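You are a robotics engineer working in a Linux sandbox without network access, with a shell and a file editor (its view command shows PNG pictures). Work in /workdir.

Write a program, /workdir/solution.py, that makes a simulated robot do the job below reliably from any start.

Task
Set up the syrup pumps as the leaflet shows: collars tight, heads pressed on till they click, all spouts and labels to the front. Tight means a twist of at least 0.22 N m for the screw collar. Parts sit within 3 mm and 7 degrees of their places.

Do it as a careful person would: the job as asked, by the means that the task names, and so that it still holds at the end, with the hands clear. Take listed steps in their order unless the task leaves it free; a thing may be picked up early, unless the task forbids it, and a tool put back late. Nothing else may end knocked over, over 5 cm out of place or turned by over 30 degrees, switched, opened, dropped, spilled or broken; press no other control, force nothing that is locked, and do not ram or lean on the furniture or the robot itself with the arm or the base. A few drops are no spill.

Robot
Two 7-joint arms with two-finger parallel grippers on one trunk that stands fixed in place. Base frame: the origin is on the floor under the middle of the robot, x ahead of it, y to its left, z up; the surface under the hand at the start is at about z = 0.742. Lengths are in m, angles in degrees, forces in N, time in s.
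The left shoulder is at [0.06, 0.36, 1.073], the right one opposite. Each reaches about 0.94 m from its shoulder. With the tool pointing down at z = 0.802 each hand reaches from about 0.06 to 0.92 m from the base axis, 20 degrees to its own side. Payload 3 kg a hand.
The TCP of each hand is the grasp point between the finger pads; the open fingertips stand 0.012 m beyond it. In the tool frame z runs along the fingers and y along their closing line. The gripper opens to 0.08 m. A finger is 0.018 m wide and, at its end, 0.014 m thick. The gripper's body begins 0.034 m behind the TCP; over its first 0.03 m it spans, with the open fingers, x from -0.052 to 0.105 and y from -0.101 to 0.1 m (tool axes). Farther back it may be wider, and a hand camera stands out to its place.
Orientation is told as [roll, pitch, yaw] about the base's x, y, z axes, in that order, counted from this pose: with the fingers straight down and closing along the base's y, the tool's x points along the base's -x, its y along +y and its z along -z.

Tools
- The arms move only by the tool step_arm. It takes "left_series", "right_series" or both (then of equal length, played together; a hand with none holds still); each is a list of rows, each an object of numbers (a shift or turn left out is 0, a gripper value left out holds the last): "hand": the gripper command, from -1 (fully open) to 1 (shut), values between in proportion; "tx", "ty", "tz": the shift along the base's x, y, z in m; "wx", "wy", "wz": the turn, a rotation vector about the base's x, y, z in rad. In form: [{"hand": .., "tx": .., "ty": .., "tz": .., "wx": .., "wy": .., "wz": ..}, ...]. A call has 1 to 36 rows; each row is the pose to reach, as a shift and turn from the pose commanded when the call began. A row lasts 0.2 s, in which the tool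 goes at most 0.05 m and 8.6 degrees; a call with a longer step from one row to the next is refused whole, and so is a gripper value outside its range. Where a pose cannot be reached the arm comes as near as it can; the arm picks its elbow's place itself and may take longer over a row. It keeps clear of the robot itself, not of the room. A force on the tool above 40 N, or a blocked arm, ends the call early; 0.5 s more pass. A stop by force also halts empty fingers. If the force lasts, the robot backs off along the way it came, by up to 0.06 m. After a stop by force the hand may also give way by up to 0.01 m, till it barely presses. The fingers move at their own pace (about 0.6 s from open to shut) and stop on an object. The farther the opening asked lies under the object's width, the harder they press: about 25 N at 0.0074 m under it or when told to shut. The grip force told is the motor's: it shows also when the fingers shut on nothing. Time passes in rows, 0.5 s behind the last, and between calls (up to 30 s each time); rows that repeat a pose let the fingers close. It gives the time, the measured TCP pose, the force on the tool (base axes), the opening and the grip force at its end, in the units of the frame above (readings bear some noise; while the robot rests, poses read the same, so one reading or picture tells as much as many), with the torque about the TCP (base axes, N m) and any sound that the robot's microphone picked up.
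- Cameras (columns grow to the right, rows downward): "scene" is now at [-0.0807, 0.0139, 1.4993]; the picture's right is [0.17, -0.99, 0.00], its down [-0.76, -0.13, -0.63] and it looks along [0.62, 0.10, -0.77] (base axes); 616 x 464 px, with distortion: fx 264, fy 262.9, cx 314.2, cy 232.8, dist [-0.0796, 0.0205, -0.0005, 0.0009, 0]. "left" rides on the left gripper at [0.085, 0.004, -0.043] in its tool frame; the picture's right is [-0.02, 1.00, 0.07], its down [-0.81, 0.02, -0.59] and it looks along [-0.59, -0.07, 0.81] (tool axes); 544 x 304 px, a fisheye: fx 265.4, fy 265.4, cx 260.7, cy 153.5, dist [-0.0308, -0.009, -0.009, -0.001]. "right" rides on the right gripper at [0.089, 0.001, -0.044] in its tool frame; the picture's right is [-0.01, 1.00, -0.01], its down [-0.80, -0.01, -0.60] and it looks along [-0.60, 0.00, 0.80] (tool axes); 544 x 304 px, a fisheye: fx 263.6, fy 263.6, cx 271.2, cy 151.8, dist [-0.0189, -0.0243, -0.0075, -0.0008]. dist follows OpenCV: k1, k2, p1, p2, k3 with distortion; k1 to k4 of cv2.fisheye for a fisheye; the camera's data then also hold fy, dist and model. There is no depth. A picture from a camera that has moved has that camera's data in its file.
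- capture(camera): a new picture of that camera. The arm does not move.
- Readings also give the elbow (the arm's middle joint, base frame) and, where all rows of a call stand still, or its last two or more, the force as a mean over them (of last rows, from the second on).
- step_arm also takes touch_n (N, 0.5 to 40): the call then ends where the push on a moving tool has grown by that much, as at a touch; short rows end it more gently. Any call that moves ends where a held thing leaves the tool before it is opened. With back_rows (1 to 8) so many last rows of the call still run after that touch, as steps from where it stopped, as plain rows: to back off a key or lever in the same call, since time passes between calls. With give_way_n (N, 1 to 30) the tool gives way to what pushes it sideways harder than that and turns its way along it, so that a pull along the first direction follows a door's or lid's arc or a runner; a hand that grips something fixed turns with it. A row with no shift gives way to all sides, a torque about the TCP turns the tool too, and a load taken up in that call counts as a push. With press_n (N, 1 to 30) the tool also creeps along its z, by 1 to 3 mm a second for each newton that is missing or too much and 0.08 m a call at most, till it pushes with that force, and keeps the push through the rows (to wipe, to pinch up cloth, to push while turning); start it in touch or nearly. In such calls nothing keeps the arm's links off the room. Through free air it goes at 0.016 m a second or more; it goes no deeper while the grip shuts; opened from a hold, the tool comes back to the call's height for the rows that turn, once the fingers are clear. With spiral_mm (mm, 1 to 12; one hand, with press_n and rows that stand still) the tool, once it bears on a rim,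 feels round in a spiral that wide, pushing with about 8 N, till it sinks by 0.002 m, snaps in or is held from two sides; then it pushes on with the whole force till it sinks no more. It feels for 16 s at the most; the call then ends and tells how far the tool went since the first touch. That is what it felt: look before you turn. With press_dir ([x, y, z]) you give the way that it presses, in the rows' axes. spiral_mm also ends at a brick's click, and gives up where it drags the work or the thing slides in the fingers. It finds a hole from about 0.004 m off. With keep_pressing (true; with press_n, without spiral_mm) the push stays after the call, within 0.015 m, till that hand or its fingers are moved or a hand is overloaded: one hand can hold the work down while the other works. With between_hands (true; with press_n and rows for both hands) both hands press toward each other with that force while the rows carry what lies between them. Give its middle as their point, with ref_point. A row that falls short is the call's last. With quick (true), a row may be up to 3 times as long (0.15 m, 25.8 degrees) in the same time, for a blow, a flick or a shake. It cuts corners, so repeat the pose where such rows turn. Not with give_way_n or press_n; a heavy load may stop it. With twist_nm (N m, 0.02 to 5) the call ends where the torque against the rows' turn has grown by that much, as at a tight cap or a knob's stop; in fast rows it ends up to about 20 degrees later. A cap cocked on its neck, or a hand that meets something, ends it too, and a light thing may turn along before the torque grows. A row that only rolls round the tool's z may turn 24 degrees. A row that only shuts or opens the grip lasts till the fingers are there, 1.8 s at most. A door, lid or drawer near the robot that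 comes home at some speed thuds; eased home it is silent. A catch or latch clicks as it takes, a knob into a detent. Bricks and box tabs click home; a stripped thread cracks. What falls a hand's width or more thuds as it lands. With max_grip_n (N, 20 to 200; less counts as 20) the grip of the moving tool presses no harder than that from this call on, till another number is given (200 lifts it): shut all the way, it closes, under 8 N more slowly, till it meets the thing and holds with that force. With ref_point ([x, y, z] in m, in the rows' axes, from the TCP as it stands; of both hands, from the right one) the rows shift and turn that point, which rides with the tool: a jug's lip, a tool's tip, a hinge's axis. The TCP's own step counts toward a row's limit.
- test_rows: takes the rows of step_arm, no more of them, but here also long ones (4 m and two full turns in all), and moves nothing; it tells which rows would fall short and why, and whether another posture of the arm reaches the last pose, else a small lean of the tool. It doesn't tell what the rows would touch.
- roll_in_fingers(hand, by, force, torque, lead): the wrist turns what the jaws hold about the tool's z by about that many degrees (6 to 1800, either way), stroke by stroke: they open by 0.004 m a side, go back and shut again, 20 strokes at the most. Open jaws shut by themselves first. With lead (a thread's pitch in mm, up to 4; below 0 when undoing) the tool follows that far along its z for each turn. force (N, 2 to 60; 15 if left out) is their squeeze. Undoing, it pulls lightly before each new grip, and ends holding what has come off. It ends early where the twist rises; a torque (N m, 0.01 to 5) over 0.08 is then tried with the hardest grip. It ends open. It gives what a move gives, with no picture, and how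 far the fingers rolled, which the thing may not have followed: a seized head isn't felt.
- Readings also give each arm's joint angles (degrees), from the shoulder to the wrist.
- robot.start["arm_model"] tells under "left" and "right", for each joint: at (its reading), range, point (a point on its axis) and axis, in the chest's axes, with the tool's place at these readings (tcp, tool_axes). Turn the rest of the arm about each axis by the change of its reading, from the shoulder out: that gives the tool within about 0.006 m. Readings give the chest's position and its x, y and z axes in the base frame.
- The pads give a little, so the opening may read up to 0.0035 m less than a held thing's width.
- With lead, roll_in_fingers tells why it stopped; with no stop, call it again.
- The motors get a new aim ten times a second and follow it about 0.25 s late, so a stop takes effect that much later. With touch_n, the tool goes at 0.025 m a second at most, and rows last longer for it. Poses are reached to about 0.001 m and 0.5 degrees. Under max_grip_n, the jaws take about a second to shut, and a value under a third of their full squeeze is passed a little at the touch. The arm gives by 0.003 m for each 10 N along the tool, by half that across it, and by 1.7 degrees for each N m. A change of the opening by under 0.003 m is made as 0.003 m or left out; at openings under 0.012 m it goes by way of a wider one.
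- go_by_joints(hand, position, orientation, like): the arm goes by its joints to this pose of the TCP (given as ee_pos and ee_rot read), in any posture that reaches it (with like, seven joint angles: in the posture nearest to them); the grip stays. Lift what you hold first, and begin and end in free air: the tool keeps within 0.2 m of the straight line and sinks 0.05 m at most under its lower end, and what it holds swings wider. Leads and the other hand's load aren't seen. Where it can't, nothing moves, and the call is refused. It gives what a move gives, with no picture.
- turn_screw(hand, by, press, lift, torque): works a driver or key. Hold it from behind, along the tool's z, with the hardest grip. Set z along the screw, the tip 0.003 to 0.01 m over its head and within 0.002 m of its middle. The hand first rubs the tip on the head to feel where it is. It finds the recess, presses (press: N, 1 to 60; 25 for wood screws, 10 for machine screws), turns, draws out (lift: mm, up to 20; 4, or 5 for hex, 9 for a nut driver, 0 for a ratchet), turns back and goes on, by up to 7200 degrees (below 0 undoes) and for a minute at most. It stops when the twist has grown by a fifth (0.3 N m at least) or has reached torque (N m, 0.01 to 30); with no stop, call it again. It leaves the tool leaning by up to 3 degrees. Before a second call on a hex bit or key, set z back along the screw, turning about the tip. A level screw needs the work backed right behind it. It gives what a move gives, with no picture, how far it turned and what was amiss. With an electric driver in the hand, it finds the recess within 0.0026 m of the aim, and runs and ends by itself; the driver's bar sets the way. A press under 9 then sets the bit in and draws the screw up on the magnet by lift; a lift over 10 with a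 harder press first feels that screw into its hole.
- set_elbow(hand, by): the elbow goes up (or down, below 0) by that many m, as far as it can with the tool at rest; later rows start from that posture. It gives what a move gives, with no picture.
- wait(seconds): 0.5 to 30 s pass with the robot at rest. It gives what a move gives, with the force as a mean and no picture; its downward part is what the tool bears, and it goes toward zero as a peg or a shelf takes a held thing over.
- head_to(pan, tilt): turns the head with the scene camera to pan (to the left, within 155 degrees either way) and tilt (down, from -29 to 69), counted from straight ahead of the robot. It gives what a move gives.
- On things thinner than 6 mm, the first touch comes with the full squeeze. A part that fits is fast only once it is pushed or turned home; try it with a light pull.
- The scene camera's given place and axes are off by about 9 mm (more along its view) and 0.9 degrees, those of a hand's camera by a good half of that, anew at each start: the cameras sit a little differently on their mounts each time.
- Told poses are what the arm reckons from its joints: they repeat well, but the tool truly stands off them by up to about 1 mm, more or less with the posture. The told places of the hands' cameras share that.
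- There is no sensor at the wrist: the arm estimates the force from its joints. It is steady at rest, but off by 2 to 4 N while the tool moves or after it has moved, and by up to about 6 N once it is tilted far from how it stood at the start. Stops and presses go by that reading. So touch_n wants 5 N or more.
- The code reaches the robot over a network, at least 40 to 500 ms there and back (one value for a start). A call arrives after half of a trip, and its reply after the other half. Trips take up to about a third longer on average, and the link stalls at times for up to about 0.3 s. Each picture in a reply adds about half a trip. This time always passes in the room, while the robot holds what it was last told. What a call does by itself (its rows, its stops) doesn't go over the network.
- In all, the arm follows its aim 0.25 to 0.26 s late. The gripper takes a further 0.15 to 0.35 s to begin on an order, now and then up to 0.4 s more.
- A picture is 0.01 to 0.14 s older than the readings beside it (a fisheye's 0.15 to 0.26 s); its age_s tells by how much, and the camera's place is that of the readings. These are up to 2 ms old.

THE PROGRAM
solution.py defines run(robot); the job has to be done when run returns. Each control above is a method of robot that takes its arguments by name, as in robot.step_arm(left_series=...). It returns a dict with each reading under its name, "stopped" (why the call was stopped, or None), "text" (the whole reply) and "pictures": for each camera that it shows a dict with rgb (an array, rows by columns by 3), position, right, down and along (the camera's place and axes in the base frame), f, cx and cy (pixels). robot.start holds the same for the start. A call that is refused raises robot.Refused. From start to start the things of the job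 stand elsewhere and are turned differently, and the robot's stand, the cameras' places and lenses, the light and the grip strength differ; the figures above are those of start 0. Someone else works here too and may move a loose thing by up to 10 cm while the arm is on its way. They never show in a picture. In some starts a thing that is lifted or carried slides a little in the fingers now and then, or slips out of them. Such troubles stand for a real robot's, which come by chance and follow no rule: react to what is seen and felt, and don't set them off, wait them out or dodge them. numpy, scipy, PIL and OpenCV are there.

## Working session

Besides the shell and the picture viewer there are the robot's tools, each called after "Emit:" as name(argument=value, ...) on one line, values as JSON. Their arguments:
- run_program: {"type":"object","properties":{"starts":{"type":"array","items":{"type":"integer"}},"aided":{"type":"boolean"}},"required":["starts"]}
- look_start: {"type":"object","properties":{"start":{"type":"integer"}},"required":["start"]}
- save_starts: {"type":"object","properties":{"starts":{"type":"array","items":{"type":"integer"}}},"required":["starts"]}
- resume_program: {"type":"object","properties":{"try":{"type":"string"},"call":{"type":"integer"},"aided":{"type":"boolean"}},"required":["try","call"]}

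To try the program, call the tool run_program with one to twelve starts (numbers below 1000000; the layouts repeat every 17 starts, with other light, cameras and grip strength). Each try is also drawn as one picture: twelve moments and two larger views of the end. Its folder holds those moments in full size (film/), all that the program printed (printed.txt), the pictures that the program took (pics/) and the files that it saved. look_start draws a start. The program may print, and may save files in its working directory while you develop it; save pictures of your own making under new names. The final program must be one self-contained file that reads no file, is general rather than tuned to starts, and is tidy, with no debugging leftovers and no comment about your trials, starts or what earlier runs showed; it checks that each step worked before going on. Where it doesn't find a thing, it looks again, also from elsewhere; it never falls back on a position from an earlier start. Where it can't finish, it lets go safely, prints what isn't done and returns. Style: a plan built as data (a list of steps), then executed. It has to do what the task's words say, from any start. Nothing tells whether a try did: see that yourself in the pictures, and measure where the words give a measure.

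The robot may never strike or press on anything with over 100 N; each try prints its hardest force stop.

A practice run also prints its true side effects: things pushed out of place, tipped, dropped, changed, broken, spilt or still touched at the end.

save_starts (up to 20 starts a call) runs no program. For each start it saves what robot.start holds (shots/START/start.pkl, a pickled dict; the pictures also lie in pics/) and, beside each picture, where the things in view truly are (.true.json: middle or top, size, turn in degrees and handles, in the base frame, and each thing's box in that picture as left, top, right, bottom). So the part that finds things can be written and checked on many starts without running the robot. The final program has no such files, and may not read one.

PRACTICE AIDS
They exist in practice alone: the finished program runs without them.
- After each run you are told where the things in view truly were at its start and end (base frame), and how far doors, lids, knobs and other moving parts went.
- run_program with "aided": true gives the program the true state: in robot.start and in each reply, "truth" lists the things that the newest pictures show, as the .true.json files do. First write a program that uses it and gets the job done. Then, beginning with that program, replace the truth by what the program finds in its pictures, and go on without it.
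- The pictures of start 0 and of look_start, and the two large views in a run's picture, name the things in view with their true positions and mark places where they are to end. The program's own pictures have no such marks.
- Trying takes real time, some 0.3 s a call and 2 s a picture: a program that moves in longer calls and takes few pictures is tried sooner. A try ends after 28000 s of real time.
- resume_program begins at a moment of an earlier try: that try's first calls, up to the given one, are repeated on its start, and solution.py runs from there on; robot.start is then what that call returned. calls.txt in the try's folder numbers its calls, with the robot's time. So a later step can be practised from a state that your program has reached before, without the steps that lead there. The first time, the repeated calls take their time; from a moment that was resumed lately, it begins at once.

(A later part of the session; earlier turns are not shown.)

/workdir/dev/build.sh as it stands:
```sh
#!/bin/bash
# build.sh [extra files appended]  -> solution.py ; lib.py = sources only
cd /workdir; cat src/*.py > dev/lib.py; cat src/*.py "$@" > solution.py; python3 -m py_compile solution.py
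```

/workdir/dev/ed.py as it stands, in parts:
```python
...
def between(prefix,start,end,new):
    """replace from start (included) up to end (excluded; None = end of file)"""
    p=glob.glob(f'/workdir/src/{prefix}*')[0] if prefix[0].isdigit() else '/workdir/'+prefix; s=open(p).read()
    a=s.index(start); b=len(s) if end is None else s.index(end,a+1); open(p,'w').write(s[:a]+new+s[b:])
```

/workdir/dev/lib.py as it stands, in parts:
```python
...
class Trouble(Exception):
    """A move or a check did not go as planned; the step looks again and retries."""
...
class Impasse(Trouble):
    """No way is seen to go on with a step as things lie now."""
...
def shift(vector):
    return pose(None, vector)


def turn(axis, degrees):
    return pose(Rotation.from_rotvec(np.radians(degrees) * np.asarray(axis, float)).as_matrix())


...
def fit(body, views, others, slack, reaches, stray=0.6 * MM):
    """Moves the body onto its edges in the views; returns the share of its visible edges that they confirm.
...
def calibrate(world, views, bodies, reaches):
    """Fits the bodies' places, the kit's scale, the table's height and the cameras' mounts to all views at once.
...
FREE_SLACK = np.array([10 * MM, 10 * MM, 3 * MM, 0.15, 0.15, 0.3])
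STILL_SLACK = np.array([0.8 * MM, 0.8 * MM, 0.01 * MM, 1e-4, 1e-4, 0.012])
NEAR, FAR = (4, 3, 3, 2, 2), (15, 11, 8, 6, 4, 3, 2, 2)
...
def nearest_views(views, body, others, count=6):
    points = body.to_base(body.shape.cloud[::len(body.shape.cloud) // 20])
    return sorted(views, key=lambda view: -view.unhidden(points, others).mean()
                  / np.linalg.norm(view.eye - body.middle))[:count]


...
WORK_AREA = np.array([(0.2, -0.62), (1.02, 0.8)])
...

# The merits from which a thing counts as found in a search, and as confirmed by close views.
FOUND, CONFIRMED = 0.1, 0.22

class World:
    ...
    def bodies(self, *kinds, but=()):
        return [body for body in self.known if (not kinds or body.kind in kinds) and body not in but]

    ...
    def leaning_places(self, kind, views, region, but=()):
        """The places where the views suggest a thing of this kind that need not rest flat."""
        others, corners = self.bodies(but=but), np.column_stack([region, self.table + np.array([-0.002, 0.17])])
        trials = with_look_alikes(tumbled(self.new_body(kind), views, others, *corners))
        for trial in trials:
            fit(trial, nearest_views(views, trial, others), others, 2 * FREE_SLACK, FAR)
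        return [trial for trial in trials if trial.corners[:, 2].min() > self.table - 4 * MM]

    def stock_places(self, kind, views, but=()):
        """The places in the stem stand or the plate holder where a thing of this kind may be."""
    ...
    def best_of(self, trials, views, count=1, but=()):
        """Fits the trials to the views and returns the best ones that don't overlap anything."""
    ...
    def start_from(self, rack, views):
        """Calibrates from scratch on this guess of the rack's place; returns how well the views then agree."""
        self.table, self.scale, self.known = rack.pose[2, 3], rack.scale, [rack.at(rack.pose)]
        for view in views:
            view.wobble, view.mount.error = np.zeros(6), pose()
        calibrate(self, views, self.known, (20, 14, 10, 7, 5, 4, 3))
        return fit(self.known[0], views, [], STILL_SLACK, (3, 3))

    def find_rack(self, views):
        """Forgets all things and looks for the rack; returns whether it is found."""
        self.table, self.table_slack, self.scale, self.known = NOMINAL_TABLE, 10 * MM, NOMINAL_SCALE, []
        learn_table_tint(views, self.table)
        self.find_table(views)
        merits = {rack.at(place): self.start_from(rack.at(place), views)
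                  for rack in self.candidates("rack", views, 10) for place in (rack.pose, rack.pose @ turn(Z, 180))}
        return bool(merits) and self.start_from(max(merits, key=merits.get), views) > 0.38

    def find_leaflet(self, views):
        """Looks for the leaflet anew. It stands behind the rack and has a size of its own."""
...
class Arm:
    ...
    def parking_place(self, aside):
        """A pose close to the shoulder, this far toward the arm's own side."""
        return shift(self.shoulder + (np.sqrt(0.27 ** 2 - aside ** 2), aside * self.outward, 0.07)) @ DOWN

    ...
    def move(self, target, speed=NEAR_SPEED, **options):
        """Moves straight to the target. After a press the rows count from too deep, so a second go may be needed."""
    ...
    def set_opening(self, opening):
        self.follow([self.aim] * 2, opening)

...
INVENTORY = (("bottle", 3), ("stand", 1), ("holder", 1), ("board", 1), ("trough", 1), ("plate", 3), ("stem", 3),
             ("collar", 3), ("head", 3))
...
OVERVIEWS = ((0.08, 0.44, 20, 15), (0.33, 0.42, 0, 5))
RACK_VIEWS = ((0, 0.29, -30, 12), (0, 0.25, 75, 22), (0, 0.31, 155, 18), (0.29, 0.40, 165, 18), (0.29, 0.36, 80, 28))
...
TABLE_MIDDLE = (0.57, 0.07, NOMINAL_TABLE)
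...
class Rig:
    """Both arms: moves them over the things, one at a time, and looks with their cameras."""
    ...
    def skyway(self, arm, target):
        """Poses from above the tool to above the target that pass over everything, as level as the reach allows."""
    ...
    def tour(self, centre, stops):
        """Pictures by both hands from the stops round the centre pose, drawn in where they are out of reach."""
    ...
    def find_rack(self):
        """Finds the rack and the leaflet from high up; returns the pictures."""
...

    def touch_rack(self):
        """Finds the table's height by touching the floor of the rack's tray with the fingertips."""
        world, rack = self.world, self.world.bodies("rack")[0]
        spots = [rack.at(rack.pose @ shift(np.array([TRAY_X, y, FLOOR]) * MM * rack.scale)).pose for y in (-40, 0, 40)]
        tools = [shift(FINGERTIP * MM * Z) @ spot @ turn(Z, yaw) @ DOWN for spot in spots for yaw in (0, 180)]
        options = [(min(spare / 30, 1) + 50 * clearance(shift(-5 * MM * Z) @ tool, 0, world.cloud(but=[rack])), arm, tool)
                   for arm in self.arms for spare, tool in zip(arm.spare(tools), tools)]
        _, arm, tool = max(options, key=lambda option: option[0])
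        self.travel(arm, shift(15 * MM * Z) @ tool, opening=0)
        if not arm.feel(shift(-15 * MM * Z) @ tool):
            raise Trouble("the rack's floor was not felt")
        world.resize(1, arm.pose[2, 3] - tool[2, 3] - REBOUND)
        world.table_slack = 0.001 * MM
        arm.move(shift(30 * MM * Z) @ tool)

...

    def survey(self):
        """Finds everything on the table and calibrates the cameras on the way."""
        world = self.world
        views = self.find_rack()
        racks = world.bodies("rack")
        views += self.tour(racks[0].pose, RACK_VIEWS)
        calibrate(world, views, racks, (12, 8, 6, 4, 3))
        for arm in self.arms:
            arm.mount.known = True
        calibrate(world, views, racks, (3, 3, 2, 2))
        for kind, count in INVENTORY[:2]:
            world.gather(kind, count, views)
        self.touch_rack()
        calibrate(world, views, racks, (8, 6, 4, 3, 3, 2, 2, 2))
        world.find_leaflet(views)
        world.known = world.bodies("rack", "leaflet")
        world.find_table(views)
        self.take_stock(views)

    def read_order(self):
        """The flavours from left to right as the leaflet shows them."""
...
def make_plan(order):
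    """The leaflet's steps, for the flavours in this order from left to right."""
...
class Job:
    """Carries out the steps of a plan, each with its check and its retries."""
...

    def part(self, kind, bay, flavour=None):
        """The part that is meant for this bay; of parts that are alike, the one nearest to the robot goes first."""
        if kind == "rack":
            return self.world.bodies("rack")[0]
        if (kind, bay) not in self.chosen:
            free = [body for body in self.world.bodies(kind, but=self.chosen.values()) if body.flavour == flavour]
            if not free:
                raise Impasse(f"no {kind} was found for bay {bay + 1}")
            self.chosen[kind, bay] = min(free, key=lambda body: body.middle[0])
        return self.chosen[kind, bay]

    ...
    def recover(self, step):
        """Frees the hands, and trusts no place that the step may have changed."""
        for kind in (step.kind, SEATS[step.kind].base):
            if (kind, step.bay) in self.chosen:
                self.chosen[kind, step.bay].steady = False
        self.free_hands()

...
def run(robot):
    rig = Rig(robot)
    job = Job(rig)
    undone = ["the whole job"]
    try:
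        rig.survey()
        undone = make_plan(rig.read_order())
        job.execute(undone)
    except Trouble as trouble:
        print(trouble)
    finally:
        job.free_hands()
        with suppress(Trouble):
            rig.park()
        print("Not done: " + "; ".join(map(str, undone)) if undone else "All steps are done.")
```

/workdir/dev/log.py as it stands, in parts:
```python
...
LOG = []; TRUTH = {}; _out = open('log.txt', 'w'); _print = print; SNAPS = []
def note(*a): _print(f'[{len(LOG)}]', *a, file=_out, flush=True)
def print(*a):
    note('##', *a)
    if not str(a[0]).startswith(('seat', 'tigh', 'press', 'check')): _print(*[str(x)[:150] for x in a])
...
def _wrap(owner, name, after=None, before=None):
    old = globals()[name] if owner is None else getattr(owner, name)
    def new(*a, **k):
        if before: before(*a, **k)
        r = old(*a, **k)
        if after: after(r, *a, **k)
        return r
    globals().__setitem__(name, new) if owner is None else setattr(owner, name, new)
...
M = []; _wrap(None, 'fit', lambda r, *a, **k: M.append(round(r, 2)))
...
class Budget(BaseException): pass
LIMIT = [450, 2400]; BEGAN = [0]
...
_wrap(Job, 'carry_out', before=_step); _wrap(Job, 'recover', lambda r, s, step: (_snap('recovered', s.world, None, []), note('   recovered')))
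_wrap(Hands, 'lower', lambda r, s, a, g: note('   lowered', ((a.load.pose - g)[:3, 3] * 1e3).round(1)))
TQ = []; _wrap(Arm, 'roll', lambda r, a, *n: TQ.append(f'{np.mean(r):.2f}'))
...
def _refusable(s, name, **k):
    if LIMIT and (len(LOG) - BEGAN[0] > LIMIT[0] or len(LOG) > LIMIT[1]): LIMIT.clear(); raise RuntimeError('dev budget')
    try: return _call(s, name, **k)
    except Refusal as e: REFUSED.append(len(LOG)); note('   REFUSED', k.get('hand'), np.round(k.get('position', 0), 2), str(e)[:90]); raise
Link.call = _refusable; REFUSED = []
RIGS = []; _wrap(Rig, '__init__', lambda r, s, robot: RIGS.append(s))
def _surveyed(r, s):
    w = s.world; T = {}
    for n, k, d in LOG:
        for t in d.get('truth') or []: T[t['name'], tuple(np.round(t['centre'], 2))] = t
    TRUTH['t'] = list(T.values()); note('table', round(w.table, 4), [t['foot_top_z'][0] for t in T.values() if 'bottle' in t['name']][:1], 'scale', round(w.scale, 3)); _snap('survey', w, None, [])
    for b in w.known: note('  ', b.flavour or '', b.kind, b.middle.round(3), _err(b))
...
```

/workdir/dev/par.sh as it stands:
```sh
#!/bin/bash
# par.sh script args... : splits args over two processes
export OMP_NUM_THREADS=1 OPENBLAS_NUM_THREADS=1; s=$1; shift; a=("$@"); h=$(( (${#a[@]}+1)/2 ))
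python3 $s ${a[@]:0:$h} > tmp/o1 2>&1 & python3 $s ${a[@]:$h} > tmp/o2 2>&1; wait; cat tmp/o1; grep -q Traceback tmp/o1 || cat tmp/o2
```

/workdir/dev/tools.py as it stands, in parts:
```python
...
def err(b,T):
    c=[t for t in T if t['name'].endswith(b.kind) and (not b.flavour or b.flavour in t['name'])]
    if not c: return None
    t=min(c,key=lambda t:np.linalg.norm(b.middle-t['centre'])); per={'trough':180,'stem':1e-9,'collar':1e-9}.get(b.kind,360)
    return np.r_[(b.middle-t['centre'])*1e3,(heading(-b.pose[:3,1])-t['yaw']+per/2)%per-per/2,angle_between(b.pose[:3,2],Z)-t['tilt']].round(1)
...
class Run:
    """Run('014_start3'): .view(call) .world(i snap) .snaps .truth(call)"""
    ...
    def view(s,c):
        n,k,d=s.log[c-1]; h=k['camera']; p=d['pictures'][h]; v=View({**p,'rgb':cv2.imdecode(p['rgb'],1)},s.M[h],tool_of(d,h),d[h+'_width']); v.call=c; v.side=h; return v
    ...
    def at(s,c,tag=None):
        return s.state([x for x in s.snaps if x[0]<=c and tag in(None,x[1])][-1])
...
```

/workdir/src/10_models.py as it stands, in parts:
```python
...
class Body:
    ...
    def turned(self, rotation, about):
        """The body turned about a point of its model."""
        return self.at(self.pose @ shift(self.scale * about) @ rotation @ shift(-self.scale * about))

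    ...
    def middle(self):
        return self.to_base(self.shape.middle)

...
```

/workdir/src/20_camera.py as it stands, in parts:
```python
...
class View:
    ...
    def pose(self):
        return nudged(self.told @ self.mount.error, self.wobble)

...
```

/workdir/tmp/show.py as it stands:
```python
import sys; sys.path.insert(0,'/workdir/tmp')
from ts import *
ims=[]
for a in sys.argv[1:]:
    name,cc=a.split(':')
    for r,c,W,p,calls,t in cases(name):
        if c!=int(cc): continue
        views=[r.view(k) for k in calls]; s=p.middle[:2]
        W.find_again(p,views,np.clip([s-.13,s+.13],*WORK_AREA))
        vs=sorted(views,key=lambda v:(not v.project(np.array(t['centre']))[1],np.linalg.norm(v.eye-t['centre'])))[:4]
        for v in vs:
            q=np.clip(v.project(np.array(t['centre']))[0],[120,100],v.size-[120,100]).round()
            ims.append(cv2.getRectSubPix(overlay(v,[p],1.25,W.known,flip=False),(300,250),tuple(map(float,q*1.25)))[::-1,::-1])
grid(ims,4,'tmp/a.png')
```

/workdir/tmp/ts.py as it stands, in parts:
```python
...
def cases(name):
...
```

```bash
cd /workdir && cat > tmp/ts2.py <<'E'
import sys; sys.path.insert(0,'/workdir/tmp')
from ts import *
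for name in sys.argv[1:]:
    for r,c,W,p,calls,t in cases(name):
        views=[r.view(k) for k in calls]; s=p.middle[:2]; t0=time.process_time()
        tr=W.leaning_places(p.kind,views,np.clip([s-.13,s+.13],*WORK_AREA),[p]); d=[int(np.linalg.norm(x.middle-t['centre'])*1e3) for x in tr]
        f=W.best_of(tr,views,1,[p])
        print(name,c,p.kind,'tilt',t['tilt'],d,err(f[0],[t]).round(0) if f else None,'%.0fs'%(time.process_time()-t0),flush=True)
E
dev/par.sh tmp/ts2.py 020_start{0,1,2,4,8,9} 021_start1{0,4,5,6}
```

```text
020_start0 224 plate tilt 0 [0, 0, 0, 0, 0, 0] [  0.   0.   0. 180.   2.] 3s
020_start0 503 stem tilt 0 [0, 65, 64, 66, 62, 61] [-0. -0.  0.  0.  0.] 4s
020_start1 1819 head tilt 19 [1, 1, 5, 9, 9, 10] [ 1.  0.  1. -0. -1.] 4s
020_start2 495 stem tilt 100 [170, 166, 128, 128, 130, 167] None 5s
020_start2 2055 plate tilt 90 [1, 1, 0, 11] [ 0.  0.  1.  0. -0.] 3s
020_start2 2168 plate tilt 90 [1, 10, 1, 1, 1] [   0.   -0.    1. -180.   -0.] 4s
020_start4 470 collar tilt 0 [0, 0, 0, 0, 0, 0] [ -0.   0.   0.  -0. 177.] 5s
020_start8 756 stem tilt 83 [60] None 3s
020_start8 1469 collar tilt 0 [0, 0, 0, 0, 0, 0] [0. 0. 1. 0. 2.] 4s
020_start9 87 plate tilt 0 [5, 203, 205, 6, 5, 5] [ 4. -3.  1. -1. 18.] 3s
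020_start9 397 collar tilt 0 [0, 1, 0, 1, 0, 0] [  0.  -1.  -0.  -0. 178.] 4s
020_start9 440 collar tilt 0 [0, 0, 0, 0, 0, 0] [  0.   0.  -1.   0. 178.] 4s
021_start10 818 head tilt 5 [0, 0, 6, 9, 0, 5] [ 1.  0.  0. -0.  1.] 4s
021_start14 772 head tilt 75 [1, 1, 4, 1, 6, 3] [ 0. -1.  1. -1.  0.] 4s
021_start15 90 plate tilt 0 [0, 0, 0, 0, 6, 0] [ -1.   0.  -0. 180. 179.] 3s
021_start15 908 head tilt 5 [1, 8, 1, 4, 6, 7] [-0.  1.  0.  0.  0.] 4s
021_start16 351 bottle tilt 90 [20, 20, 20, 20, 2, 1] [  -1.    1.    0. -180.   -0.] 5s
```

```bash
cd /workdir && dev/e <<'E'
sub('40', '''            fit(trial, nearest_views(views, trial, others), others, 2 * FREE_SLACK, FAR)
''', '''            fit(trial, nearest_views(views, trial, others), others, 2 * FREE_SLACK, FAR)
            if kind in ("plate", "collar") and trial.pose[2, 2] < 0:
                trial.pose = trial.turned(turn(X, 180), trial.shape.middle).pose
''')
between('60', '    def find_rack', '    def touch_rack', '''    def find_rack(self, aside):
        """Finds the rack and the leaflet from high up, then calibrates the cameras on it; returns the pictures."""
        world, views = self.world, self.tour(shift(np.add(TABLE_MIDDLE, aside)), OVERVIEWS)
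        world.find_rack(views)
        world.find_leaflet(views)
        rack = world.bodies("rack")[0]
        for arm in self.arms:
            arm.home = arm.parking_place(np.clip(0.5 - abs(rack.middle - arm.shoulder)[1], 0, 0.2))
        views += self.tour(rack.pose, RACK_VIEWS)
        calibrate(world, views, [rack], (12, 8, 6, 4, 3))
        for arm in self.arms:
            arm.mount.known = True
        calibrate(world, views, [rack], (3, 3, 2, 2))
        if fit(rack.at(rack.pose), views, [], STILL_SLACK, (3, 3)) < RACK_FOUND:
            raise Trouble("the rack is not where it seemed to be")
        return views

''')
between('60', '    def survey', '        for kind, count in INVENTORY[:2]', '''    def survey(self, aside):
        """Finds everything on the table, beginning with views that lie this far aside from its middle."""
        world, views = self.world, self.find_rack(aside)
''')
sub('60', 'calibrate(world, views, racks, (8, 6', 'calibrate(world, views, world.bodies("rack"), (8, 6')
sub('40', '''"""Forgets all things and looks for the rack; returns whether it is found."""''', '''"""Forgets all things and looks for the rack."""''')
sub('40', '''        return bool(merits) and self.start_from(max(merits, key=merits.get), views) > 0.38
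''', '''        if not merits or self.start_from(max(merits, key=merits.get), views) < RACK_FOUND:
            raise Trouble("the rack is not in sight")
''')
sub('40', '''# The merits from which a thing counts as found in a search, and as confirmed by close views.
FOUND, CONFIRMED = 0.1, 0.22''', '''# The merits from which the rack and other things count as found in a search, and as confirmed by close views.
RACK_FOUND, FOUND, CONFIRMED = 0.33, 0.1, 0.22''')
sub('80', '''    def part(self, kind''', '''    def prepare(self):
        """Surveys the table and reads the leaflet, from other places if that fails; returns the plan."""
        for aside in ((0, 0, 0), (0.06, 0.08, 0), (-0.06, -0.08, 0), (-0.06, 0.08, 0.03)):
            try:
                self.rig.survey(aside)
                return make_plan(self.rig.read_order())
            except Trouble as trouble:
                print(f"survey: {trouble}")
        raise Impasse("The table could not be surveyed.")

    def part(self, kind''')
sub('80', '''        rig.survey()
        undone = make_plan(rig.read_order())
''', '''        undone = job.prepare()
''')
sub('dev/log.py', 'def _surveyed(r, s):', 'def _surveyed(r, s, *a):')
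sub('dev/log.py', "RIGS = [];", "_wrap(Rig, 'find_rack', lambda r, *a: note('rack merit', M[-1])); _wrap(World, 'find_rack', lambda r, *a: note('rack merits', sorted(M[-21:])[::-1][:6]))\nRIGS = [];")
sub('dev/log.py', '''    if LIMIT and (len(LOG) - BEGAN[0] > LIMIT[0] or len(LOG) > LIMIT[1]): LIMIT.clear(); raise RuntimeError('dev budget')''',
'''    if LIMIT and len(LOG) > LIMIT[1]: LIMIT.clear(); raise RuntimeError('dev budget')
    if LIMIT and len(LOG) - BEGAN[0] > LIMIT[0] and STEPS: BEGAN[0] = len(LOG); raise Budget()''')
sub('dev/log.py', "_wrap(Hands, 'lower',", '''_carry = Job.carry_out; SPENT = []
def _budgeted(s, step):
    if step in SPENT: return False
    try: return _carry(s, step)
    except Budget: SPENT.append(step); print('BUDGET', step); s.recover(step); return False
Job.carry_out = _budgeted
_wrap(Hands, 'lower',''')
E
cat > dev/drop.py <<'E'


# ---- development fault injection: the fingers open once for most parts, part way up or across
_dice = np.random.default_rng(); _dropped = set(); LIMIT[:] = [380, 3200]; ODDS = {'trough': .8, 'plate': .9, 'bottle': .6, 'stem': .7, 'collar': .8, 'head': .9}
_cross = Rig.cross
def _dropping(s, arm, target, alone=True):
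    part = arm.load
    if part is not None and id(part) not in _dropped:
        _dropped.add(id(part))
        if _dice.uniform() < ODDS[part.kind]:
            way = s.skyway(arm, target); up = way[0][2, 3] - arm.pose[2, 3]; h = min(_dice.uniform(.04, .17), up)
            arm.move(shift(h * Z) @ arm.pose); share = 0
            if h == up and _dice.uniform() < .5:
                share = _dice.uniform(0, .8); _cross(s, arm, way[int(share * len(way))], alone)
            note('INJECT', part.kind, round(h * 1e3), round(share, 2))
            arm.load = None; arm.set_opening(min(arm.opening + .012, .08)); part.fallen = True
            raise Trouble(f'the {part.kind} was let fall')
    return _cross(s, arm, target, alone)
Rig.cross = _dropping
E
dev/build.sh dev/log.py; cat > tmp/tr.py <<'E'
import sys; sys.path.insert(0,'/workdir/dev')
from tools import *
for n in sys.argv[1:]:
    r=Run(n); W=r.at(400,'survey')[0]; rack=W.bodies('rack')[0]; V=[r.view(c) for c in r.caps[:14]]
    print(round(fit(rack.at(rack.pose),V,[],STILL_SLACK,(3,3)),2),round(fit(rack.at(rack.pose@turn(Z,180)),V,[],STILL_SLACK,(3,3)),2),end='; ')
E
dev/par.sh tmp/tr.py 020_start{0,1,2,4,6,7,8,9} 019_start{3,5} 021_start1{0,4,5,6}
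```

```text
0.51 0.29; 0.6 0.33; 0.57 0.32; 0.54 0.32; 0.56 0.34; 0.52 0.31; 0.56 0.32; 0.58 0.34; 0.59 0.34; 0.58 0.34; 0.56 0.35; 0.57 0.32; 0.53 0.31; 0.55 0.33; 
```

```bash
cd /workdir && dev/e <<'E'
sub('40','= 0.33, 0.1, 0.22','= 0.38, 0.1, 0.22')
E
dev/build.sh dev/log.py dev/drop.py
```

```text
(no output)
```

Emit:
run_program(starts=[11,12,13,33,18,19], aided=true)

```text
start 11: the program ran to its end; ended at 5901 s after 2409 calls; force stops 0; side effects: none; picture: runs/025_start11/film.png
truly, at the start (base frame, m): drip trough middle [0.501, 0.092, 0.749], turned 88.0 degrees; maple plate middle [0.567, -0.257, 0.763], turned -85.0 degrees; maple bottle middle [0.484, 0.347, 0.798], turned -52.0 degrees; pump stem middle [0.775, -0.145, 0.822], turned 83.0 degrees; berry plate middle [0.561, -0.193, 0.763], turned 97.0 degrees; berry bottle middle [0.556, 0.525, 0.798], turned 118.0 degrees; pump stem middle [0.745, -0.194, 0.822], turned -53.0 degrees; honey plate middle [0.574, -0.333, 0.763], turned -85.0 degrees; honey bottle middle [0.514, 0.25, 0.798], turned 87.0 degrees; pump stem middle [0.714, -0.242, 0.822], turned -71.0 degrees; screw collar middle [0.47, -0.132, 0.75], turned -26.0 degrees; pump head middle [0.672, 0.485, 0.764], turned -136.0 degrees; screw collar middle [0.456, -0.212, 0.75], turned -174.0 degrees; pump head middle [0.673, 0.38, 0.764], turned -43.0 degrees; screw collar middle [0.478, -0.3, 0.75], turned 24.0 degrees; pump head middle [0.709, 0.293, 0.764], turned 49.0 degrees
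truly, at the end (base frame, m): drip trough middle [0.587, 0.097, 0.755], turned 91.0 degrees; maple plate middle [0.625, 0.179, 0.764], turned -89.0 degrees; maple bottle middle [0.674, 0.18, 0.804], turned -89.0 degrees; pump stem middle [0.678, 0.016, 0.832], turned 73.0 degrees; berry plate middle [0.626, 0.096, 0.764], turned -88.0 degrees; berry bottle middle [0.677, 0.098, 0.804], turned -89.0 degrees; pump stem middle [0.677, 0.098, 0.832], turned -51.0 degrees; honey plate middle [0.628, 0.015, 0.764], turned -89.0 degrees; honey bottle middle [0.678, 0.016, 0.804], turned -90.0 degrees; pump stem middle [0.674, 0.179, 0.832], turned -71.0 degrees; screw collar middle [0.677, 0.098, 0.86], turned -46.0 degrees; pump head middle [0.643, 0.178, 0.91], turned -88.0 degrees; screw collar middle [0.674, 0.18, 0.86], turned -102.0 degrees; pump head middle [0.647, 0.097, 0.913], turned -89.0 degrees; screw collar middle [0.678, 0.016, 0.86], turned 70.0 degrees; pump head middle [0.489, -0.074, 0.75], turned -24.0 degrees
Not done: seat the head (bay 3); press the head (bay 3); check the honey bottle (bay 3)

start 12: the program ran to its end; ended at 3194 s after 1517 calls; force stops 0; side effects: none; picture: runs/025_start12/film.png
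truly, at the start (base frame, m): drip trough middle [0.377, 0.119, 0.742], turned 112.0 degrees; maple plate middle [0.555, -0.178, 0.757], turned 97.0 degrees; maple bottle middle [0.345, 0.438, 0.793], turned 177.0 degrees; pump stem middle [0.669, -0.073, 0.818], turned 51.0 degrees; berry plate middle [0.545, -0.098, 0.757], turned 97.0 degrees; berry bottle middle [0.33, 0.289, 0.793], turned 117.0 degrees; pump stem middle [0.707, -0.12, 0.818], turned 65.0 degrees; honey plate middle [0.565, -0.258, 0.757], turned 97.0 degrees; honey bottle middle [0.426, 0.338, 0.793], turned -177.0 degrees; pump stem middle [0.745, -0.166, 0.818], turned -18.0 degrees; screw collar middle [0.423, -0.084, 0.743], turned -35.0 degrees; pump head middle [0.519, 0.53, 0.758], turned 156.0 degrees; screw collar middle [0.436, -0.145, 0.743], turned -66.0 degrees; pump head middle [0.513, 0.429, 0.755], turned -70.0 degrees; screw collar middle [0.462, -0.277, 0.743], turned -155.0 degrees; pump head middle [0.575, 0.315, 0.746], turned -50.0 degrees
truly, at the end (base frame, m): drip trough middle [0.49, 0.128, 0.748], turned 104.0 degrees; maple plate middle [0.511, 0.221, 0.758], turned -76.0 degrees; maple bottle middle [0.562, 0.233, 0.8], turned -76.0 degrees; pump stem middle [0.562, 0.233, 0.829], turned 22.0 degrees; berry plate middle [0.531, 0.138, 0.758], turned -76.0 degrees; berry bottle middle [0.329, 0.291, 0.793], turned 117.0 degrees; pump stem middle [0.603, 0.066, 0.829], turned 100.0 degrees; honey plate middle [0.552, 0.054, 0.758], turned -77.0 degrees; honey bottle middle [0.603, 0.066, 0.8], turned -77.0 degrees; pump stem middle [0.745, -0.166, 0.818], turned -18.0 degrees; screw collar middle [0.562, 0.233, 0.859], turned -11.0 degrees; pump head middle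 [0.572, 0.058, 0.911], turned -76.0 degrees; screw collar middle [0.603, 0.066, 0.859], turned -68.0 degrees; pump head middle [0.53, 0.225, 0.911], turned -76.0 degrees; screw collar middle [0.462, -0.277, 0.743], turned -155.0 degrees; pump head middle [0.575, 0.316, 0.746], turned -50.0 degrees
Not done: seat the berry bottle (bay 2); seat the stem (bay 2); seat the collar (bay 2); tighten the collar (bay 2); seat the head (bay 2); press the

start 13: the program ran to its end; ended at 3737 s after 1700 calls; force stops 0; side effects: none; picture: runs/025_start13/film.png
truly, at the start (base frame, m): drip trough middle [0.424, 0.173, 0.741], turned -111.0 degrees; maple plate middle [0.565, -0.128, 0.754], turned 100.0 degrees; maple bottle middle [0.365, 0.418, 0.786], turned -46.0 degrees; pump stem middle [0.705, -0.115, 0.808], turned 41.0 degrees; berry plate middle [0.586, -0.267, 0.754], turned 99.0 degrees; berry bottle middle [0.497, 0.549, 0.786], turned 104.0 degrees; pump stem middle [0.7, -0.167, 0.808], turned 106.0 degrees; honey plate middle [0.576, -0.197, 0.754], turned 99.0 degrees; honey bottle middle [0.678, 0.126, 0.786], turned 86.0 degrees; pump stem middle [0.694, -0.22, 0.808], turned 113.0 degrees; screw collar middle [0.443, -0.025, 0.742], turned 114.0 degrees; pump head middle [0.6, 0.4, 0.747], turned -8.0 degrees; screw collar middle [0.459, -0.125, 0.742], turned 177.0 degrees; pump head middle [0.592, 0.345, 0.755], turned -48.0 degrees; screw collar middle [0.503, -0.18, 0.742], turned -88.0 degrees; pump head middle [0.572, 0.273, 0.755], turned -113.0 degrees
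truly, at the end (base frame, m): drip trough middle [0.526, 0.074, 0.746], turned -85.0 degrees; maple plate middle [0.556, 0.153, 0.755], turned -85.0 degrees; maple bottle middle [0.602, 0.157, 0.792], turned -85.0 degrees; pump stem middle [0.617, 0.007, 0.817], turned -37.0 degrees; berry plate middle [0.563, 0.078, 0.755], turned -85.0 degrees; berry bottle middle [0.609, 0.083, 0.792], turned -85.0 degrees; pump stem middle [0.609, 0.083, 0.817], turned 117.0 degrees; honey plate middle [0.571, 0.003, 0.755], turned -84.0 degrees; honey bottle middle [0.617, 0.007, 0.792], turned -85.0 degrees; pump stem middle [0.602, 0.156, 0.817], turned 121.0 degrees; screw collar middle [0.602, 0.157, 0.843], turned 34.0 degrees; pump head middle [0.588, 0.004, 0.889], turned -84.0 degrees; screw collar middle [0.609, 0.083, 0.843], turned 99.0 degrees; pump head middle [0.58, 0.08, 0.891], turned -85.0 degrees; screw collar middle [0.617, 0.007, 0.843], turned 157.0 degrees; pump head middle [0.573, 0.153, 0.889], turned -84.0 degrees
All steps are done.

start 33: the program ran to its end; ended at 3465 s after 1596 calls; force stops 0; side effects: none; picture: runs/025_start33/film.png
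truly, at the start (base frame, m): drip trough middle [0.388, 0.145, 0.757], turned -96.0 degrees; maple plate middle [0.572, -0.138, 0.77], turned 59.0 degrees; maple bottle middle [0.444, 0.364, 0.802], turned -36.0 degrees; pump stem middle [0.691, -0.116, 0.824], turned 22.0 degrees; berry plate middle [0.535, -0.199, 0.77], turned 59.0 degrees; berry bottle middle [0.464, 0.569, 0.802], turned -129.0 degrees; pump stem middle [0.68, -0.168, 0.824], turned 68.0 degrees; honey plate middle [0.499, -0.26, 0.77], turned 59.0 degrees; honey bottle middle [0.576, 0.295, 0.802], turned -16.0 degrees; pump stem middle [0.669, -0.219, 0.824], turned 65.0 degrees; screw collar middle [0.381, -0.021, 0.758], turned -85.0 degrees; pump head middle [0.658, 0.514, 0.76], turned 54.0 degrees; screw collar middle [0.475, -0.061, 0.758], turned -115.0 degrees; pump head middle [0.593, 0.464, 0.773], turned 172.0 degrees; screw collar middle [0.474, -0.352, 0.758], turned -26.0 degrees; pump head middle [0.656, 0.367, 0.76], turned 121.0 degrees
truly, at the end (base frame, m): drip trough middle [0.507, 0.115, 0.762], turned -91.0 degrees; maple plate middle [0.545, 0.191, 0.771], turned -91.0 degrees; maple bottle middle [0.591, 0.19, 0.808], turned -92.0 degrees; pump stem middle [0.59, 0.039, 0.833], turned 18.0 degrees; berry plate middle [0.544, 0.114, 0.771], turned -91.0 degrees; berry bottle middle [0.59, 0.114, 0.808], turned -92.0 degrees; pump stem middle [0.59, 0.114, 0.833], turned 72.0 degrees; honey plate middle [0.543, 0.039, 0.771], turned -91.0 degrees; honey bottle middle [0.589, 0.039, 0.808], turned -91.0 degrees; pump stem middle [0.592, 0.189, 0.833], turned 68.0 degrees; screw collar middle [0.591, 0.19, 0.859], turned 10.0 degrees; pump head middle [0.561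, 0.039, 0.905], turned -90.0 degrees; screw collar middle [0.589, 0.039, 0.859], turned -6.0 degrees; pump head middle [0.563, 0.19, 0.905], turned -91.0 degrees; screw collar middle [0.59, 0.114, 0.859], turned 42.0 degrees; pump head middle [0.561, 0.114, 0.905], turned -91.0 degrees
All steps are done.

start 18: the program ran to its end; ended at 5103 s after 2126 calls; force stops 0; side effects: none; picture: runs/025_start18/film.png
truly, at the start (base frame, m): drip trough middle [0.554, 0.156, 0.754], turned 100.0 degrees; maple plate middle [0.64, -0.046, 0.768], turned 83.0 degrees; maple bottle middle [0.569, 0.35, 0.802], turned -22.0 degrees; pump stem middle [0.89, -0.058, 0.826], turned -59.0 degrees; berry plate middle [0.631, -0.114, 0.768], turned 83.0 degrees; berry bottle middle [0.656, 0.63, 0.802], turned 116.0 degrees; pump stem middle [0.865, -0.108, 0.826], turned -149.0 degrees; honey plate middle [0.622, -0.187, 0.768], turned 81.0 degrees; honey bottle middle [0.533, 0.597, 0.802], turned 30.0 degrees; pump stem middle [0.84, -0.159, 0.826], turned 2.0 degrees; screw collar middle [0.565, -0.014, 0.755], turned -90.0 degrees; pump head middle [0.7, 0.538, 0.77], turned -112.0 degrees; screw collar middle [0.55, -0.085, 0.755], turned -101.0 degrees; pump head middle [0.665, 0.476, 0.77], turned -114.0 degrees; screw collar middle [0.563, -0.146, 0.755], turned -79.0 degrees; pump head middle [0.799, 0.324, 0.757], turned 31.0 degrees
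truly, at the end (base frame, m): drip trough middle [0.648, 0.181, 0.76], turned 93.0 degrees; maple plate middle [0.684, 0.264, 0.769], turned -87.0 degrees; maple bottle middle [0.733, 0.266, 0.808], turned -89.0 degrees; pump stem middle [0.741, 0.104, 0.836], turned -26.0 degrees; berry plate middle [0.688, 0.183, 0.769], turned -87.0 degrees; berry bottle middle [0.737, 0.185, 0.808], turned -88.0 degrees; pump stem middle [0.738, 0.186, 0.836], turned -132.0 degrees; honey plate middle [0.691, 0.106, 0.775], turned -88.0 degrees; honey bottle middle [0.741, 0.104, 0.808], turned -89.0 degrees; pump stem middle [0.733, 0.266, 0.836], turned 32.0 degrees; screw collar middle [0.741, 0.104, 0.864], turned -73.0 degrees; pump head middle [0.707, 0.184, 0.913], turned -87.0 degrees; screw collar middle [0.733, 0.266, 0.864], turned -27.0 degrees; pump head middle [0.601, -0.322, 0.755], turned -63.0 degrees; screw collar middle [0.737, 0.185, 0.864], turned 1.0 degrees; pump head middle [0.72, -0.071, 0.755], turned 64.0 degrees
survey: the right arm did not arrive: it fell short
BUDGET seat the head (bay 1)
BUDGET seat the head (bay 3)
Not done: seat the head (bay 1); press the head (bay 1); seat the head (bay 3); press the head (bay 3); check the maple bottle (bay 1); check the hone

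start 19: the program ran to its end; ended at 4476 s after 2178 calls; force stops 0; side effects: ts bottle honey on the floor; picture: runs/025_start19/film.png
truly, at the start (base frame, m): drip trough middle [0.429, 0.032, 0.756], turned 100.0 degrees; maple plate middle [0.555, -0.253, 0.771], turned 101.0 degrees; maple bottle middle [0.338, 0.355, 0.808], turned -158.0 degrees; pump stem middle [0.778, -0.068, 0.833], turned -157.0 degrees; berry plate middle [0.568, -0.322, 0.771], turned -79.0 degrees; berry bottle middle [0.415, 0.232, 0.808], turned 152.0 degrees; pump stem middle [0.76, -0.126, 0.833], turned 141.0 degrees; honey plate middle [0.54, -0.174, 0.771], turned -79.0 degrees; honey bottle middle [0.347, 0.174, 0.808], turned -64.0 degrees; pump stem middle [0.742, -0.183, 0.833], turned -118.0 degrees; screw collar middle [0.453, -0.117, 0.757], turned -179.0 degrees; pump head middle [0.568, 0.465, 0.76], turned -127.0 degrees; screw collar middle [0.408, -0.2, 0.757], turned -125.0 degrees; pump head middle [0.628, 0.368, 0.771], turned 63.0 degrees; screw collar middle [0.429, -0.391, 0.757], turned 106.0 degrees; pump head middle [0.54, 0.309, 0.771], turned -119.0 degrees
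truly, at the end (base frame, m): drip trough middle [0.495, 0.054, 0.763], turned 98.0 degrees; maple plate middle [0.526, 0.146, 0.772], turned -82.0 degrees; maple bottle middle [0.578, 0.153, 0.815], turned -82.0 degrees; pump stem middle [0.778, -0.068, 0.833], turned -157.0 degrees; berry plate middle [0.537, 0.059, 0.772], turned -82.0 degrees; berry bottle middle [0.59, 0.067, 0.815], turned -82.0 degrees; pump stem middle [0.589, 0.067, 0.844], turned 158.0 degrees; honey plate middle [0.549, -0.027, 0.772], turned -82.0 degrees; honey bottle middle [0.75, -0.386, 0.036], turned -51.0 degrees; pump stem middle [0.579, 0.152, 0.844], turned -160.0 degrees; screw collar middle [0.452, -0.114, 0.757], turned 179.0 degrees; pump head middle [0.557, 0.063, 0.926], turned -83.0 degrees; screw collar middle [0.578, 0.153, 0.874], turned 133.0 degrees; pump head middle [0.628, 0.368, 0.771], turned 63.0 degrees; screw collar middle [0.59, 0.067, 0.874], turned 82.0 degrees; pump head middle [0.547, 0.148, 0.926], turned -82.0 degrees
Not done: seat the honey bottle (bay 3); seat the stem (bay 3); seat the collar (bay 3); tighten the collar (bay 3); seat the head (bay 3); press the
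```

```bash
cd /workdir
cat > dev/S <<'E'
#!/usr/bin/env python3
# S run... : one line per step: calls used, injected drops, troubles
import sys,re,glob
for n in sys.argv[1:]:
  for f in sorted(glob.glob(f'/workdir/runs/*{n}*/log.txt')):
    print('==',f.split('/')[-2]); cur=None; out=[]
    for l in open(f):
        m=re.match(r'\[(\d+)\] *(.*)',l)
        if not m: continue
        c,t=int(m[1]),m[2]
        if t.startswith(('STEP','END')):
            if cur and (cur[2] or c-cur[0]>130): print(f' {cur[0]}+{c-cur[0]}',cur[1],'|',' '.join(cur[2]))
            cur=[c,re.sub(r' t \d+.*|the |STEP |\(bay |\)','',t),[]]
        elif cur is None:
            if t.startswith('##'): print('  ',c,t[:100])
        elif t.startswith('INJECT'): cur[2].append('INJ'+'/'.join(t.split()[2:]))
        elif t.startswith('search_for'): cur[2].append('S')
        elif t.startswith('legs') and ('False from' in t or t.count("'lean'")+t.count("'rough'")>1): cur[2].append('H' if t.count("'lean'")>1 else 'R' if 'rough' in t else 'P')
        elif t.startswith('##') and 'let fall' not in t and 'Not done' not in t and 'All steps' not in t: cur[2].append('<'+re.sub(r'the |stopped in row \d+ \(\w+ hand\): ','',t.split(': ',1)[-1])[:34]+'>')
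E
chmod +x dev/S; dev/S 025_
```

```text
== 025_start11
 45+55 seat trough 2 | INJ102/0 S
 100+111 seat maple plate 1 | INJ140/0.59 S H
 211+107 seat berry plate 2 | INJ110/0 S R H
 318+79 seat honey plate 3 | INJ140/0.78 S H
 397+62 seat maple bottle 1 | INJ41/0 S
 488+71 seat honey bottle 3 | INJ145/0 S
 559+77 seat stem 1 | INJ101/0 S
 811+69 seat collar 2 | INJ144/0 S
 983+65 seat collar 3 | INJ112/0 S
 1153+74 seat head 1 | INJ87/0 S
 1227+72 seat head 2 | INJ68/0 S
 1299+358 seat head 3 | INJ106/0 S R P <head is no longer where it was> P <head is no longer where it was> P P <head is no longer where it was> P P P <head is no longer where it was> P P <head is no longer where it was> P <head is no longer where it was> P <head is no longer where it was> P <head is no longer where it was>
 1657+350 seat head 3 | P <head is no longer where it was> P <head is no longer where it was> P <head is no longer where it was> P <head is no longer where it was> P <head is no longer where it was> P <head is no longer where it was> P <head is no longer where it was> P <head is no longer where it was> P <head is no longer where it was> P <head is no longer where it was> P <head is no longer where it was> P <head is no longer where it was> P <head is no longer where it was> P <head is no longer where it was>
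 2053+356 seat head 3 | P <head is no longer where it was> P <head is no longer where it was> P <head is no longer where it was> P <head is no longer where it was> P <head is no longer where it was> P <head is no longer where it was> P P <head is no longer where it was> P <head is no longer where it was> P <head is no longer where it was> P <head is no longer where it was> P <head is no longer where it was> P <head is no longer where it was> P <head is no longer where it was>
== 025_start12
 44+57 seat trough 2 | INJ118/0 S
 101+63 seat maple plate 1 | INJ119/0 S
 164+100 seat berry plate 2 | INJ117/0 S <plate has slipped out of fingers> S
 264+226 seat honey plate 3 | INJ140/0.64 S R H <fingers did not close on plate> H <fingers did not close on plate> H <fingers did not close on plate> H <plate is no longer where it was> H <fingers did not close on plate> H
 490+61 seat maple bottle 1 | INJ43/0 S
 551+79 seat berry bottle 2 | INJ51/0 S <right arm did not arrive: it fell > S <right arm did not arrive: it fell > S <right arm did not arrive: it fell > S <right arm did not arrive: it fell > S <right arm did not arrive: it fell > S <right arm did not arrive: it fell > S <right arm did not arrive: it fell > S <right arm did not arrive: it fell > S <right arm did not arrive: it fell > S <right arm did not arrive: it fell > S <right arm did not arrive: it fell > S <right arm did not arrive: it fell > S <right arm did not arrive: it fell >
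 630+90 seat honey bottle 3 | INJ122/0 S
 720+71 seat berry bottle 2 | S <right arm did not arrive: it fell > S <right arm did not arrive: it fell > S <right arm did not arrive: it fell > S <right arm did not arrive: it fell > S <right arm did not arrive: it fell > S <right arm did not arrive: it fell > S <right arm did not arrive: it fell > S <right arm did not arrive: it fell > S <right arm did not arrive: it fell > S <right arm did not arrive: it fell > S <right arm did not arrive: it fell > S <right arm did not arrive: it fell > S <right arm did not arrive: it fell > S <right arm did not arrive: it fell >
 852+75 seat collar 1 | INJ42/0 S
 1002+64 seat collar 3 | INJ55/0 S
 1144+122 seat head 1 | INJ164/0 S <head has slipped out of fingers> S
 1342+74 seat berry bottle 2 | S <right arm did not arrive: it fell > S <right arm did not arrive: it fell > S <right arm did not arrive: it fell > S <right arm did not arrive: it fell > S <right arm did not arrive: it fell > S <right arm did not arrive: it fell > S <right arm did not arrive: it fell > S <right arm did not arrive: it fell > S <right arm did not arrive: it fell > S <right arm did not arrive: it fell > S <right arm did not arrive: it fell > S <right arm did not arrive: it fell > S <right arm did not arrive: it fell > S <right arm did not arrive: it fell >
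== 025_start13
 42+57 seat trough 2 | INJ92/0 S
 99+98 seat maple plate 1 | INJ68/0 S P
 197+139 seat berry plate 2 | P INJ136/0 S P <plate has slipped out of fingers> S H
 336+90 seat honey plate 3 | INJ141/0.38 S H
 426+66 seat maple bottle 1 | <right arm did not arrive: it fell > <right arm did not arrive: it fell >
 492+70 seat berry bottle 2 | INJ130/0 S
 562+81 seat honey bottle 3 | INJ145/0 S
 643+75 seat stem 1 | INJ157/0 S
 718+70 seat stem 2 | INJ44/0 S
 788+80 seat stem 3 | INJ106/0 S
 868+68 seat collar 1 | INJ97/0 S
 1168+74 seat collar 3 | INJ132/0 S
 1345+78 seat head 1 | INJ127/0 S
 1423+86 seat head 2 | P INJ64/0 S H
 1509+117 seat head 3 | INJ54/0 S R H
== 025_start18
   30 ## survey: the right arm did not arrive: it fell short
 80+54 seat trough 2 | INJ141/0 S
 134+119 seat maple plate 1 | INJ140/0.68 S H H
 289+77 seat honey plate 3 | INJ78/0 S H
 396+69 seat berry bottle 2 | INJ145/0 S
 465+66 seat honey bottle 3 | INJ86/0 S
 562+79 seat stem 2 | INJ51/0 S
 641+106 seat stem 3 | INJ139/0 <right arm did not arrive: it fell > <right arm did not arrive: it fell > <right arm did not arrive: it fell > <right arm did not arrive: it fell > <right arm did not arrive: it fell > <right arm did not arrive: it fell > <right arm did not arrive: it fell > S
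 747+71 seat collar 1 | INJ170/0 S
 1059+66 seat collar 3 | INJ55/0 S
 1230+383 seat head 1 | INJ161/0 S S R <fingers did not close on head> R <fingers did not close on head> R <fingers did not close on head> S P P P P P P P P <right arm did not arrive: force on> <## BUDGET seat head (bay 1)>
 1613+87 seat head 2 | INJ44/0 S H
 1700+383 seat head 3 | P INJ140/0 S R <head has slipped out of fingers> S R P P P P S P P P P P P <## BUDGET seat head (bay 3)>
== 025_start19
 48+59 seat trough 2 | INJ84/0 S
 107+127 seat maple plate 1 | INJ133/0 S <plate has slipped out of fingers> S R
 234+80 seat berry plate 2 | INJ140/0.51 S H
 314+177 seat honey plate 3 | INJ140/0.16 S P <plate is no longer where it was> P <plate is no longer where it was> P <plate is no longer where it was> P H
 517+76 seat berry bottle 2 | INJ46/0 S
 593+275 seat honey bottle 3 | INJ100/0 S S S <bottle is not to be found> S S S <bottle is not to be found>
 868+273 seat honey bottle 3 | S S S <bottle is not to be found> S S S <bottle is not to be found>
 1141+79 seat stem 1 | INJ169/0 S
 1220+75 seat stem 2 | INJ45/0 S
 1295+65 seat collar 1 | INJ108/0 S
 1360+156 tighten collar 1 | <collar's thread does not take>
 1516+65 seat collar 2 | INJ133/0 S
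 1670+72 seat head 1 | INJ104/0 S
 1742+108 seat head 2 | INJ125/0 S H
 1895+279 seat honey bottle 3 | S S S <bottle is not to be found> S S S <bottle is not to be found>
== 025_start33
 68+101 seat maple plate 1 | P INJ99/0 S P
 169+67 seat berry plate 2 | INJ111/0 S
 236+88 seat honey plate 3 | <plate has slipped out of fingers> S <plate has slipped out of fingers> S
 324+80 seat maple bottle 1 | INJ94/0 S
 404+125 seat berry bottle 2 | INJ79/0 S S P
 610+137 seat stem 3 | INJ139/0 S <stem has slipped out of fingers> S
 747+64 seat collar 1 | INJ54/0 S
 898+65 seat collar 2 | INJ137/0 S
 1068+64 seat collar 3 | INJ101/0 S
 1240+128 seat head 1 | INJ96/0 S S H
 1368+78 seat head 2 | INJ157/0 S
 1446+92 seat head 3 | P INJ160/0 S H
```

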